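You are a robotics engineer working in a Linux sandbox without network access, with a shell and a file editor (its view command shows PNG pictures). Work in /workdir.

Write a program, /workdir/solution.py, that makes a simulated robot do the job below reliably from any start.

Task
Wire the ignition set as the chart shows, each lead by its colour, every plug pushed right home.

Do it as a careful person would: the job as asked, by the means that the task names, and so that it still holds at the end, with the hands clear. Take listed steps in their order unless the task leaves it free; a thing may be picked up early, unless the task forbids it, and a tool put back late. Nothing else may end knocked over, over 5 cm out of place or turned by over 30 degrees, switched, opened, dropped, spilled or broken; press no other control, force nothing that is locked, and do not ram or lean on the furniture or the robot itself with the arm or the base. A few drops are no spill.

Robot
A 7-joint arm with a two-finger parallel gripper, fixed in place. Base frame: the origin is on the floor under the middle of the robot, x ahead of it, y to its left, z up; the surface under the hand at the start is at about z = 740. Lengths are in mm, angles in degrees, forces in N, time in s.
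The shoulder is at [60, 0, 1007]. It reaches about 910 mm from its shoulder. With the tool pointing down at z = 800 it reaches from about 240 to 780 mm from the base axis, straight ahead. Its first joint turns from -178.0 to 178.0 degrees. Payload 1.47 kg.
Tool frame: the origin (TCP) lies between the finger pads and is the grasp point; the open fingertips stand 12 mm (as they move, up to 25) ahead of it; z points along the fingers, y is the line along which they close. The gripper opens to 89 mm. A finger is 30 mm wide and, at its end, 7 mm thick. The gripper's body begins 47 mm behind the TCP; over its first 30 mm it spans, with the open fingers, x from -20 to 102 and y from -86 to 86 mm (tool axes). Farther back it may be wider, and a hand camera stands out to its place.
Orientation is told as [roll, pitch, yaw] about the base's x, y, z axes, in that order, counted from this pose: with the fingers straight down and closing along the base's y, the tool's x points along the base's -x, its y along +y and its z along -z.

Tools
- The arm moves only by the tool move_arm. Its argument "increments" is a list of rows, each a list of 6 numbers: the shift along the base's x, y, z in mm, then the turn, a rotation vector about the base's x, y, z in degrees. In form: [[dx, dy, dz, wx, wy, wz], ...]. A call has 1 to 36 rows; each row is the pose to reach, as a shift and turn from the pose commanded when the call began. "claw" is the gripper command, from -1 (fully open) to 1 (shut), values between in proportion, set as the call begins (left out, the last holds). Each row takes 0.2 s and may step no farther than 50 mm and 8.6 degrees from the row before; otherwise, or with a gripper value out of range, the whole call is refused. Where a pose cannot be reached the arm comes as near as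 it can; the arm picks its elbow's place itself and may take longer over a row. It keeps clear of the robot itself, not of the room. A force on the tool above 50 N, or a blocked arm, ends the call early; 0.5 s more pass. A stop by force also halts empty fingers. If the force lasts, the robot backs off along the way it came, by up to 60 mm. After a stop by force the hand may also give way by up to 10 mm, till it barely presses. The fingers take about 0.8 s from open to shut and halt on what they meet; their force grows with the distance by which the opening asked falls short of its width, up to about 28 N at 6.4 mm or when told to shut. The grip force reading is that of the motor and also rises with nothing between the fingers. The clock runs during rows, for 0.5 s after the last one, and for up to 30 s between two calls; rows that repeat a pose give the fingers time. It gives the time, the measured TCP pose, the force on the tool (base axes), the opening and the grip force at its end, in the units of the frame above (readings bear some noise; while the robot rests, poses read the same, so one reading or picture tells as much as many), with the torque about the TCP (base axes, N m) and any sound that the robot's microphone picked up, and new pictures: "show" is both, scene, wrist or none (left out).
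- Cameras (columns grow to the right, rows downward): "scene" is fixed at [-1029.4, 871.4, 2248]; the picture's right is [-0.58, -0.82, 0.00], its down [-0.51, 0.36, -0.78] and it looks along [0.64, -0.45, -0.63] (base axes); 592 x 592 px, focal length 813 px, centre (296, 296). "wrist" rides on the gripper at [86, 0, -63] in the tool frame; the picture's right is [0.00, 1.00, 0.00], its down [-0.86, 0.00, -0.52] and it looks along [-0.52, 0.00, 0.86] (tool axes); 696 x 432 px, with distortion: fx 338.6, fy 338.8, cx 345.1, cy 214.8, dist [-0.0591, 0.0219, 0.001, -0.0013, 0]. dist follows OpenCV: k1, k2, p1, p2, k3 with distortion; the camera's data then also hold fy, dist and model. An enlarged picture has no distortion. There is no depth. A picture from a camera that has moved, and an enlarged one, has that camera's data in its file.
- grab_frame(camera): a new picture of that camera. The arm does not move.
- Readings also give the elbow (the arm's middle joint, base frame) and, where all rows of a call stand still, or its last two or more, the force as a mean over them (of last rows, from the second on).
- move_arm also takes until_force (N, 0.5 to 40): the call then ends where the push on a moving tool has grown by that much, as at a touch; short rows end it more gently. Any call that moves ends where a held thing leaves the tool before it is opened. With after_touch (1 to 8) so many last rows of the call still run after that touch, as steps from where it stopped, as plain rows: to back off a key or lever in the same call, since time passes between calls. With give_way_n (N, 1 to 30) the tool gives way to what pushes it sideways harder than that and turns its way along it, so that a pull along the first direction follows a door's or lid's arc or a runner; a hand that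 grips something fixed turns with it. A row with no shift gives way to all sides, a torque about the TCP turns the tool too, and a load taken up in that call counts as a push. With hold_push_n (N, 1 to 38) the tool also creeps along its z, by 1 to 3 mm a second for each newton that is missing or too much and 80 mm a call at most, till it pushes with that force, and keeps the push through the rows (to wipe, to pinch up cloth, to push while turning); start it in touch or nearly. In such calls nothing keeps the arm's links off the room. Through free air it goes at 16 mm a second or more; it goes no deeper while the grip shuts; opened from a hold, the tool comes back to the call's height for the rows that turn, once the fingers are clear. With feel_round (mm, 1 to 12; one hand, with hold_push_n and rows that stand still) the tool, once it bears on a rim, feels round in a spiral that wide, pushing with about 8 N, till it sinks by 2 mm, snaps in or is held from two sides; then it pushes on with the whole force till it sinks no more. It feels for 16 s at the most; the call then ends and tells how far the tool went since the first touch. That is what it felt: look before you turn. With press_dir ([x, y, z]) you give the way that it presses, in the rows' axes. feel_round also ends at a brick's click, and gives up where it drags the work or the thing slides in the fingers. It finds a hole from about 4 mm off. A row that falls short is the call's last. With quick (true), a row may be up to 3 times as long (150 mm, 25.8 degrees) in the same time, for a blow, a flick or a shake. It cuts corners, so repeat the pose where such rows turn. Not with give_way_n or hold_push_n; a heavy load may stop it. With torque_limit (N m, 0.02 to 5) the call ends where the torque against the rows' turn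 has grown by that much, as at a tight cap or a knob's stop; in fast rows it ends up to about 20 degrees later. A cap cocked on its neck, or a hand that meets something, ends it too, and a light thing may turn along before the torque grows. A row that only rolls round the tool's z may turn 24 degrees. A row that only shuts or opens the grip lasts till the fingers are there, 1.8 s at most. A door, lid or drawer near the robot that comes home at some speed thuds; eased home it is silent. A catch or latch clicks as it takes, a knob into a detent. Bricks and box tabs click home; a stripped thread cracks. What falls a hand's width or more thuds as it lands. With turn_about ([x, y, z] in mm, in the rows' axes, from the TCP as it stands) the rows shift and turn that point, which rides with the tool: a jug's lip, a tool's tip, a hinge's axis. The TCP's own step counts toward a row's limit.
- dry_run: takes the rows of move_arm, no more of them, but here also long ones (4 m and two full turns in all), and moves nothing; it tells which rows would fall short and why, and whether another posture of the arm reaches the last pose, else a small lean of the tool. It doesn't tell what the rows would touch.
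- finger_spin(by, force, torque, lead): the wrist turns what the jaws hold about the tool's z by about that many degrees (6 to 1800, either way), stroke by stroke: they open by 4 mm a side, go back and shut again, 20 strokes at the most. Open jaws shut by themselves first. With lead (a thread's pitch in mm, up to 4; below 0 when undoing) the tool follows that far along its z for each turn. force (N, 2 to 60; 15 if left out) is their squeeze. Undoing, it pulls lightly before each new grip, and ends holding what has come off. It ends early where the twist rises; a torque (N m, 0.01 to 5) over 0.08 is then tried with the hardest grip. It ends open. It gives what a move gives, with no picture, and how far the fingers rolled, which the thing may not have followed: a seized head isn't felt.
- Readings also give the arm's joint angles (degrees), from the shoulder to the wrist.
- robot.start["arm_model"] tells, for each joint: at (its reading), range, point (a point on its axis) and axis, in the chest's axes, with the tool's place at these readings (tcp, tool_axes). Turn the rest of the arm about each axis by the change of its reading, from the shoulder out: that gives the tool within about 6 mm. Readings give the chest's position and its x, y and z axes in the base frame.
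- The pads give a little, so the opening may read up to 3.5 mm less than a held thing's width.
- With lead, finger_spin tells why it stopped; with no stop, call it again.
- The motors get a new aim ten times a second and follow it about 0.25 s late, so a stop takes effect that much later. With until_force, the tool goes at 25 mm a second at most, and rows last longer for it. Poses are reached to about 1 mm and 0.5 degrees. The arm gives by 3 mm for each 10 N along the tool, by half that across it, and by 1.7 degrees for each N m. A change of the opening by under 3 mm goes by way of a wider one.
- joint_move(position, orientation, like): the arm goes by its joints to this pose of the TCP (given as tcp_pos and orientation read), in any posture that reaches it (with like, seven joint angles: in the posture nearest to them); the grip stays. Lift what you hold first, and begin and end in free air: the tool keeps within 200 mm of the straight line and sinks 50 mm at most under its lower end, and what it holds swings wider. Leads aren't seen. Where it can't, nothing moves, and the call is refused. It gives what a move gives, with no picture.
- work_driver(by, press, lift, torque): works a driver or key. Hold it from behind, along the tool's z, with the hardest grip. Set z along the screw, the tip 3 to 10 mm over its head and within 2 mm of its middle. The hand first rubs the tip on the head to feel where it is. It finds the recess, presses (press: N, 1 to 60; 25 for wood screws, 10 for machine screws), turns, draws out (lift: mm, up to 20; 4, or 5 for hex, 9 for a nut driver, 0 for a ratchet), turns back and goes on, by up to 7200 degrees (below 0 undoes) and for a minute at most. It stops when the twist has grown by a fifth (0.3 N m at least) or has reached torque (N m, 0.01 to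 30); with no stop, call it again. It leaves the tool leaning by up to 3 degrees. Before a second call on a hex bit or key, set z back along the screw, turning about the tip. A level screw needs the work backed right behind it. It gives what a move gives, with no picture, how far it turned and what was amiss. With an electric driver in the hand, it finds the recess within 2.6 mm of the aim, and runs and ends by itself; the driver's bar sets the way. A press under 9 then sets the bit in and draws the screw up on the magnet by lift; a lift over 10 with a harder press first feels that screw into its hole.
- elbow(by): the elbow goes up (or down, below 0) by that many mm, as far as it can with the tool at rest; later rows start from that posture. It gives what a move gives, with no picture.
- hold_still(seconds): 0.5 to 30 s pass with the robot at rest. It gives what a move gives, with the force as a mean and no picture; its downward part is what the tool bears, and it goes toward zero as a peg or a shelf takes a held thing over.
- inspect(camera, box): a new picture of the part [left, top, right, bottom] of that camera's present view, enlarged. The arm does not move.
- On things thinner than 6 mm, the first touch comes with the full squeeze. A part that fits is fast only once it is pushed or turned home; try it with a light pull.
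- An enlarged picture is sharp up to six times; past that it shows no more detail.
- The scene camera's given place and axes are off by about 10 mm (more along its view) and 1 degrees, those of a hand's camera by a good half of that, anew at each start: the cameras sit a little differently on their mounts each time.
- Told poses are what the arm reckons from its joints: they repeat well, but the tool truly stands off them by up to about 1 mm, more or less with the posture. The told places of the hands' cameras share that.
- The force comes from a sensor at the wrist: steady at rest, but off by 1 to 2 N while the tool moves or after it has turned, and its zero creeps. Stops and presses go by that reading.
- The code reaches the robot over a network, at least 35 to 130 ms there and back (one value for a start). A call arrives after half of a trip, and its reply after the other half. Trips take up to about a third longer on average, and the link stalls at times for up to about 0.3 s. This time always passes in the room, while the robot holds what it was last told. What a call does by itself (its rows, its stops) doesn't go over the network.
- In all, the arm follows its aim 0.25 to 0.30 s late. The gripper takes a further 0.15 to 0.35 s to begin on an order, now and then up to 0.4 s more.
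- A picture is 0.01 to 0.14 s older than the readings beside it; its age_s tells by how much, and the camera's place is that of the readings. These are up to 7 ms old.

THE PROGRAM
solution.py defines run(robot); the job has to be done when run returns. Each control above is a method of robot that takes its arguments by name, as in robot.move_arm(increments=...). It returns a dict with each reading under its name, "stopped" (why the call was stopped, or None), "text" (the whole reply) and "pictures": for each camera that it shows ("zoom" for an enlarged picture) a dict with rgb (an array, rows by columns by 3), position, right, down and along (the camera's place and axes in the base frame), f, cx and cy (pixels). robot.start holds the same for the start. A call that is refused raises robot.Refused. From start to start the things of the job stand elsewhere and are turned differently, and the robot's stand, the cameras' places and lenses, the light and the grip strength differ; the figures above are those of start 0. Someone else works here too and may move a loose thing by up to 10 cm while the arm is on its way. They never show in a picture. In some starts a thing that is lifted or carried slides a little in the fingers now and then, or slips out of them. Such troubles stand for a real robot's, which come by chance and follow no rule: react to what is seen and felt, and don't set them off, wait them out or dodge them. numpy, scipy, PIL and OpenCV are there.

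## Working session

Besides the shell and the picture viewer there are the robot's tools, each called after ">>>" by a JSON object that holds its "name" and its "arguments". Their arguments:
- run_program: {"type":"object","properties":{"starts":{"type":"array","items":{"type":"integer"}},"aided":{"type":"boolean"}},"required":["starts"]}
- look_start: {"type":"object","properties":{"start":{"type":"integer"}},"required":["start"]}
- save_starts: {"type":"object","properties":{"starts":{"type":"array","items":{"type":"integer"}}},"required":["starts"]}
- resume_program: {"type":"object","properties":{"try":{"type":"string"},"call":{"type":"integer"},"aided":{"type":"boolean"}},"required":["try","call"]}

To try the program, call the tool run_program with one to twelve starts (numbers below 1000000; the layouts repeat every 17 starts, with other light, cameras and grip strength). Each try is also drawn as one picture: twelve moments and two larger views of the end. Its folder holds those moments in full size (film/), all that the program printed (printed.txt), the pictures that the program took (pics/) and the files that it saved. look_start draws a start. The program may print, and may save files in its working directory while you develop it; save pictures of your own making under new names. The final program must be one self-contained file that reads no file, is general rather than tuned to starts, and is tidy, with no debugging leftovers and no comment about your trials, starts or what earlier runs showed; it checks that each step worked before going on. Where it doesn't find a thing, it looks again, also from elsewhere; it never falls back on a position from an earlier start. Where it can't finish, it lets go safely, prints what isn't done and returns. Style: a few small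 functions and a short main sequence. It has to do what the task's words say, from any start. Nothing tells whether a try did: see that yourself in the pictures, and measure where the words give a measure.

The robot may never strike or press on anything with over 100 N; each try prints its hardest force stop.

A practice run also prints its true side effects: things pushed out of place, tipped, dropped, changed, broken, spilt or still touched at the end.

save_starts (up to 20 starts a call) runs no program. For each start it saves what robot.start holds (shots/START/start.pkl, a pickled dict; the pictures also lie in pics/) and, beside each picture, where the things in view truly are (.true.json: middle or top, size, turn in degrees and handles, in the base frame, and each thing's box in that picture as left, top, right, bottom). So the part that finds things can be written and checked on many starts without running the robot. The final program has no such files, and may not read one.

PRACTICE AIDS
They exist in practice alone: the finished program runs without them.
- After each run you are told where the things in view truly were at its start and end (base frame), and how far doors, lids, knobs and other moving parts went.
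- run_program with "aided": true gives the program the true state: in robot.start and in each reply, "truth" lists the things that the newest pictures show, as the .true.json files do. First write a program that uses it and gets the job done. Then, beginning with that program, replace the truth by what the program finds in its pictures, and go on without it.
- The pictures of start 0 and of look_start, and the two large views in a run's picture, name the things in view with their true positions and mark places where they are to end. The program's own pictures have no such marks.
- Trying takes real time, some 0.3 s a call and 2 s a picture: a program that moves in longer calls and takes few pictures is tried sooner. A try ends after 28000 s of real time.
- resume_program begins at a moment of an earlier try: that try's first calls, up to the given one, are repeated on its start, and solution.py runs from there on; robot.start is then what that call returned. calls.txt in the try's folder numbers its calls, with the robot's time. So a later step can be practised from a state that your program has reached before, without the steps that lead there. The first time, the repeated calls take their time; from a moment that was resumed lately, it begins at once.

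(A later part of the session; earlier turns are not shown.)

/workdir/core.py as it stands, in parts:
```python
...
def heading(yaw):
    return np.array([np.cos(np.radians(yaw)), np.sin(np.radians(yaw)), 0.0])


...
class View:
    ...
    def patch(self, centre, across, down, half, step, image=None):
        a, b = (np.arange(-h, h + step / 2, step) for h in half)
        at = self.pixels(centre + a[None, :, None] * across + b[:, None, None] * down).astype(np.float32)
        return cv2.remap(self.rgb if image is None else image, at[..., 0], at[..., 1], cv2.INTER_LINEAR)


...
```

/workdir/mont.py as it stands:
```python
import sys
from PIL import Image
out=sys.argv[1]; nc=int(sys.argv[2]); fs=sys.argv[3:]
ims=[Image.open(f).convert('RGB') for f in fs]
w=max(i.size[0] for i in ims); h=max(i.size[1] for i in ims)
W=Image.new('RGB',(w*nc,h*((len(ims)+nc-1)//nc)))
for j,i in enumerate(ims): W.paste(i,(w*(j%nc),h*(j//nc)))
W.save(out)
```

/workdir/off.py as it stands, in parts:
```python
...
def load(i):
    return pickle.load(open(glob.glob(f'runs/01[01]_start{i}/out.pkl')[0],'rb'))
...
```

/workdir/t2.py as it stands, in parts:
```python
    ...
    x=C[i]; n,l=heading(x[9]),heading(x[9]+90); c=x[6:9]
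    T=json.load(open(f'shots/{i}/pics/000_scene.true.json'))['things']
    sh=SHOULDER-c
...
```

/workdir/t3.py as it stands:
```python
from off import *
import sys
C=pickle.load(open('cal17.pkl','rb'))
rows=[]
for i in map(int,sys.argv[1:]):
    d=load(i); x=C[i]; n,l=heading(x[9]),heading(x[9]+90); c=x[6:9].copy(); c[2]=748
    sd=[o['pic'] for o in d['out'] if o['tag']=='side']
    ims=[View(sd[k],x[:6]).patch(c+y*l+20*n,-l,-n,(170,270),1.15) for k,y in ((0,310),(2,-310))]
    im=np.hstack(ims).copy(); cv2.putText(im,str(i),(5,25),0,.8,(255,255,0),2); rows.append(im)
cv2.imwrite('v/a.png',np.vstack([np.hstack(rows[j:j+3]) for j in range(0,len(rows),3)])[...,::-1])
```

View /workdir/v/a.png

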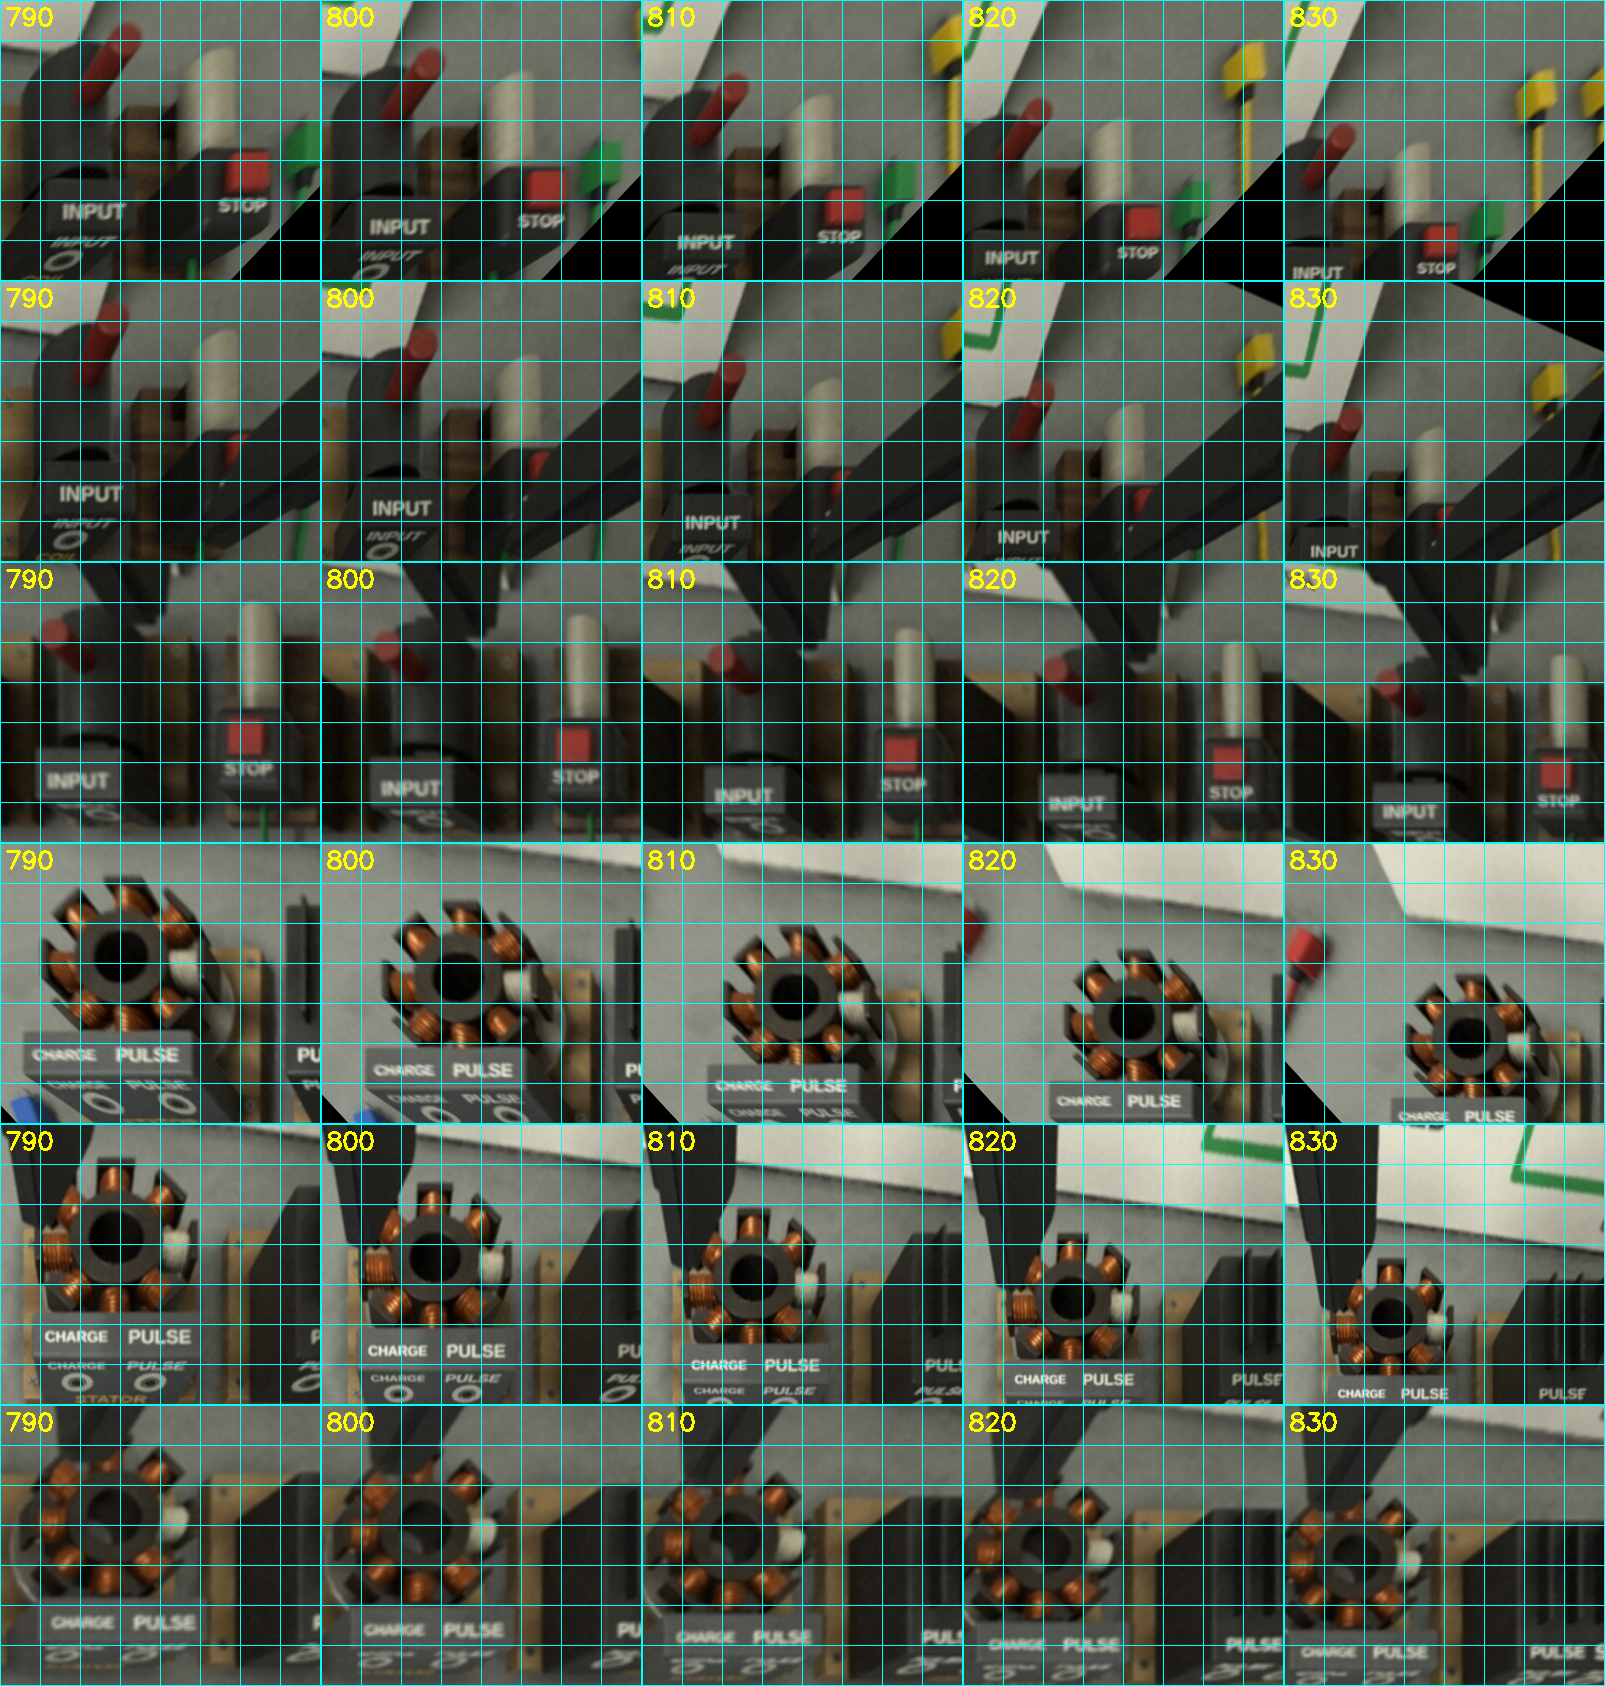

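```bash
cd /workdir
cat kin.py head.py; python - <<'E'
import pickle
s=pickle.load(open('shots/3/start.pkl','rb'))
print(s.keys()); 
for j in s['arm_model']['joints'] if 'joints' in s['arm_model'] else s['arm_model'].items(): print(j)
E
python mont.py v/a.png 3 shots/0/pics/000_scene.png shots/4/pics/000_scene.png shots/7/pics/000_scene.png
```

```text
from lib import *
class Kin:
    def __init__(s,start):
        m=start['arm_model']; s.at=np.array(m['at']); s.lim=np.array(m['range']); s.P=np.array(m['point']); s.A=np.array(m['axis'])
        s.A/=np.linalg.norm(s.A,axis=1)[:,None]
        s.tcp=np.array(m['tcp']); s.T=np.array(m['tool_axes']).T; s.c=np.array(start['chest position'])
    def fk(s,q):
        Rs=Rot.from_rotvec(s.A*np.radians(q-s.at)[:,None]).as_matrix()
        R=np.eye(3); t=np.zeros(3); ax=[];pt=[]
        for i in range(7):
            ax.append(R@s.A[i]); pt.append(R@s.P[i]+t)
            t=t+R@(s.P[i]-Rs[i]@s.P[i]); R=R@Rs[i]
        p=R@s.tcp+t; ax=np.array(ax); pt=np.array(pt)
        J=np.vstack([np.cross(ax,p-pt).T,ax.T*300])
        return p+s.c,R@s.T,J,pt+s.c
    def ik(s,p,R,q,margin=3):
        q=np.array(q,float)
        for it in range(100):
            pp,RR,J,_=s.fk(q)
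            e=np.r_[p-pp,300*Rot.from_matrix(R@RR.T).as_rotvec()]
            if np.linalg.norm(e)<0.3: return q
            free=np.ones(7,bool)
            for k in range(3):
                Jf=J*free
                dq=np.degrees(Jf.T@np.linalg.solve(Jf@Jf.T+100*np.eye(6),e))
                bad=((q<=s.lim[:,0]+margin)&(dq<0))|((q>=s.lim[:,1]-margin)&(dq>0))
                if not bad.any(): break
                free&=~bad
            dq*=min(1,15/np.abs(dq).max())
            q=np.clip(q+dq,s.lim[:,0]+margin,s.lim[:,1]-margin)
        return None
if __name__=='__main__':
    st=pickle.load(open('shots/0/start.pkl','rb')); k=Kin(st)
    for i in range(1,5):
        s2=pickle.load(open(f'shots/{i}/start.pkl','rb')); print(k.fk(np.array(s2['joint angles']))[0],s2['tcp_pos'])
    for r in (400,500,600,680,720,760,800,830,860):
        for pitch in (0,-10,-20,-30):
            res=[]
            for br in (-1,1):
                ok=[]
                q=np.array([0,0,0,100,0,70,br*130.])
                for dy in range(50,-61,-5):
                    q2=k.ik(np.array([60+r,0,766]),toolR([0,pitch,br*dy]),q)
                    if q2 is None: break
                    q=q2; ok.append(br*dy)
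                res.append((ok[-1],q.round().astype(int).tolist()) if ok else None)
            print(r,pitch,res)
import numpy as np, pickle
from scipy.spatial.transform import Rotation as Rot
R0=np.diag([-1.,1,-1])
def rot(o): return Rot.from_euler('xyz',o,degrees=True)
OUT=[]
def brief(r):
    t=[l for l in r['text'].split('\n') if not l.startswith(('chest','elbow','joint','truth'))]
    print(' | '.join(t).replace('time_s','t').replace('tcp_pos','p').replace('orientation','o').replace('wrist_force','F').replace('finger_force','ff').replace('; the commanded pose now lies on the row\'s line, as far along as the tool got',''))
def claw(w): return 1-2*w/88.9
class A:
    def __init__(s,robot):
        s.r=robot; s.last=robot.start; s.p=np.array(s.last['tcp_pos'],float); s.R=rot(s.last['orientation'])
    def go(s,p,o,step=40,hold=1,**k):
        p=np.array(p,float); R=rot(o); d=p-s.p; w=(R*s.R.inv()).as_rotvec(degrees=True)
        n=int(max(1,np.ceil(np.linalg.norm(d)/step),np.ceil(np.linalg.norm(w)/8)))
        rows=[list(np.r_[d,w]*(i+1)/n) for i in range(n)]
        rows+= [rows[-1]]*hold
        s.last=s.r.move_arm(increments=rows,**k); s.p=p; s.R=R
        if s.last['stopped']: s.p=np.array(s.last['tcp_pos']); s.R=rot(s.last['orientation'])
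        brief(s.last)
        return s.last
    def pic(s,tag,box=None):
        r=s.r.inspect(camera='wrist',box=box) if box else s.r.grab_frame(camera='wrist')
        p=list(r['pictures'].values())[0]
        OUT.append(dict(tag=tag,pic=p,tcp=s.last['tcp_pos'],ori=s.last['orientation'],opening=s.last['opening'],truth=r.get('truth')))
        return p
def save(): pickle.dump(OUT,open('out.pkl','wb'))
dict_keys(['stopped', 'text', 'time_s', 'tcp_pos', 'orientation', 'wrist_force', 'moment', 'opening', 'finger_force', 'joint angles', 'elbow', 'chest position', 'chest axes', 'pictures', 'arm_model'])
('at', [93.49, -30.29, -74.75, 108.07, -29.41, 81.98, -154.42])
('range', [[-175.0, 175.0], [-116.0, 118.0], [-175.0, 175.0], [-3.0, 181.0], [-175.0, 175.0], [-95.0, 178.0], [-175.0, 175.0]])
('point', [[60.0, 0.0, 0.0], [60.0, 0.0, 0.0], [69.0, -147.5, 253.0], [118.8, -132.5, 260.0], [449.7, -16.4, 278.2], [449.7, -16.4, 278.2], [518.0, 16.4, 181.1]])
('axis', [[0.0, 0.0, 1.0], [-0.9981, -0.0609, 0.0], [0.0307, -0.5035, 0.8635], [-0.3132, 0.8155, 0.4867], [0.8928, 0.4275, -0.1417], [-0.4318, 0.902, 0.0006], [-0.0022, -0.0004, -1.0]])
('slides', [False, False, False, False, False, False, False])
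('tcp', [517.7, 16.4, 31.3])
('tool_axes', [[-1.0, 0.0, 0.0022], [0.0, 1.0, -0.0004], [-0.0022, -0.0004, -1.0]])
```

View /workdir/v/a.png

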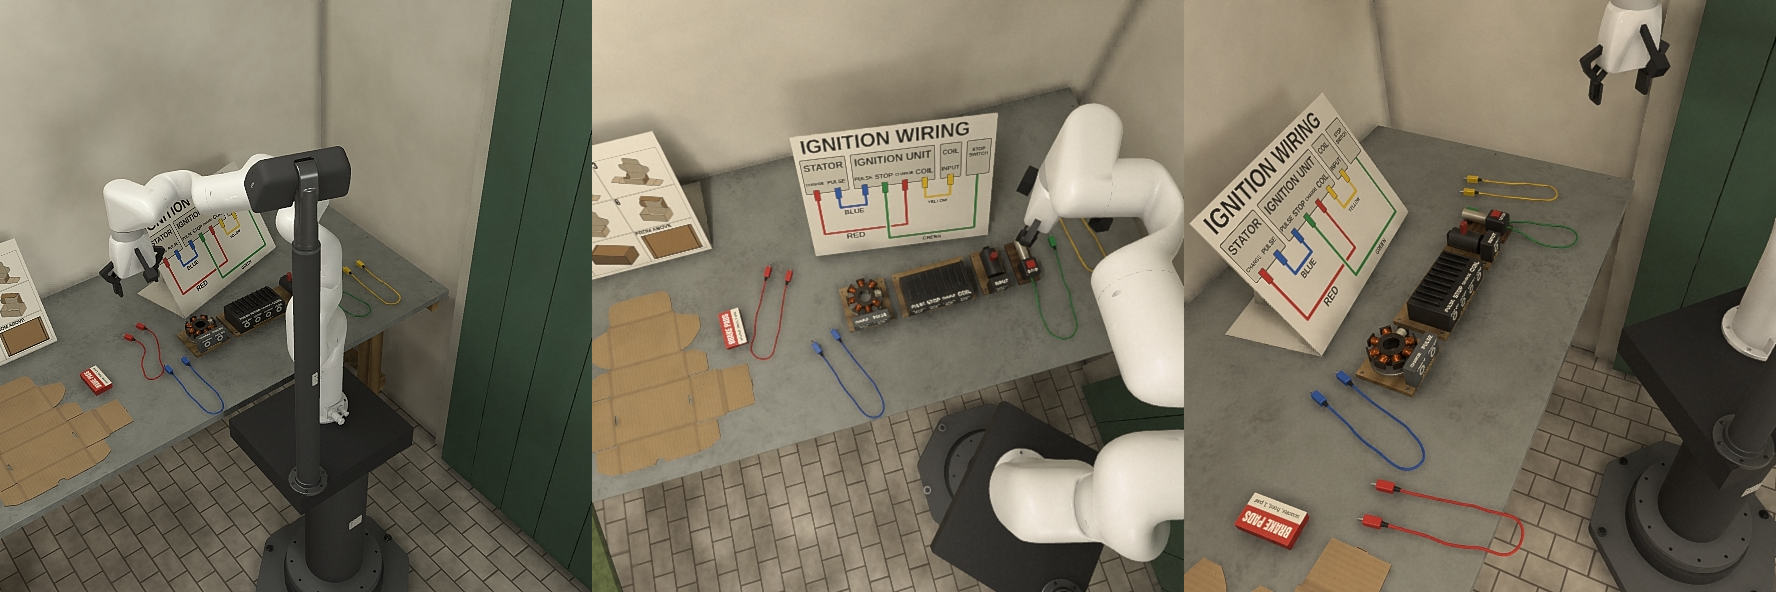

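```bash
cd /workdir
cat > t5.py <<'E'
from off import *
import json
C=pickle.load(open('cal17.pkl','rb')); ims=[]
for i in range(17):
    d=load(i); x=C[i]
    T=json.load(open(f'shots/{i}/pics/000_scene.true.json'))['things']
    sd=[o['pic'] for o in d['out'] if o['tag']=='side']; s=f'{i:2d} '
    done=set()
    for t in T:
        if t['name'].endswith('plug') and t['name'] not in done:
            done.add(t['name'])
            v=View(sd[0 if t['name'][0] in 'rb' else 2],x[:6]); med=np.median(v.rgb[100:330,200:500].reshape(-1,3),0)
            p=np.array(t['centre'])-2*heading(t['yaw']+90); p[2]=753
            c=v.patch(p,heading(0),heading(90),(3,3),1).reshape(-1,3).mean(0)/med*100
            h=cv2.cvtColor(c[None,None].astype(np.float32),cv2.COLOR_RGB2HSV)[0,0]
            s+=f"{t['name'][0]} {h[0]:.0f} {h[1]:.2f} {h[2]:.0f} | "
    print(s,med)
    ims.append(cv2.resize([o['pic'] for o in d['out'] if o['tag']=='cal'][0]['rgb'],None,fx=.5,fy=.5,interpolation=cv2.INTER_AREA))
ims+=[ims[0]*0]*3
cv2.imwrite('v/a.png',np.vstack([np.hstack(ims[j:j+5]) for j in range(0,20,5)])[...,::-1])
E
python t5.py
```

```text
 0 r 2 0.69 144 | b 223 0.67 144 | y 46 0.78 178 |  [87. 86. 74.]
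 1 r 1 0.64 149 | b 222 0.67 139 | y 47 0.74 156 | g 134 0.54 111 |  [108. 107.  99.]
 2 r 1 0.67 137 | b 223 0.68 124 | y 47 0.79 177 | g 134 0.53 114 |  [93. 88. 78.]
 3 r 1 0.65 137 | b 223 0.67 140 | y 47 0.79 175 | g 133 0.53 111 |  [107.  98.  84.]
 4 r 1 0.63 136 | b 222 0.66 141 | y 47 0.81 177 | g 135 0.58 115 |  [96. 98. 87.]
 5 r 2 0.69 136 | b 223 0.66 143 | y 47 0.78 178 | g 133 0.53 110 |  [99. 99. 87.]
 6 r 1 0.63 152 | b 223 0.65 145 | y 47 0.75 175 | g 134 0.51 110 |  [108. 101.  88.]
 7 r 360 0.56 157 | b 222 0.68 136 | y 47 0.79 179 | g 134 0.54 109 |  [90. 91. 85.]
 8 r 1 0.60 149 | b 223 0.61 135 | y 47 0.78 182 | g 135 0.56 118 |  [88. 85. 75.]
 9 r 1 0.64 151 | b 223 0.68 140 | y 47 0.75 186 | g 132 0.49 114 |  [99. 92. 76.]
10 r 2 0.68 150 | b 222 0.68 146 | y 47 0.80 186 | g 133 0.53 114 |  [83. 84. 74.]
11 r 360 0.56 152 | b 223 0.68 134 | y 47 0.67 164 | g 134 0.50 104 |  [139. 126. 110.]
12 r 359 0.48 166 | b 223 0.67 137 | y 45 0.77 143 | g 135 0.56 112 |  [94. 94. 86.]
13 r 360 0.63 152 | b 223 0.67 136 | y 47 0.80 182 | g 135 0.53 108 |  [89. 88. 78.]
14 r 2 0.67 141 | b 222 0.65 131 | y 48 0.82 172 | g 134 0.58 108 |  [126. 120. 103.]
15 r 1 0.67 148 | b 222 0.67 141 | y 47 0.79 178 | g 134 0.54 114 |  [85. 80. 72.]
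16 r 2 0.67 139 | b 222 0.66 131 | y 46 0.75 174 | g 133 0.52 108 |  [86. 87. 76.]
```

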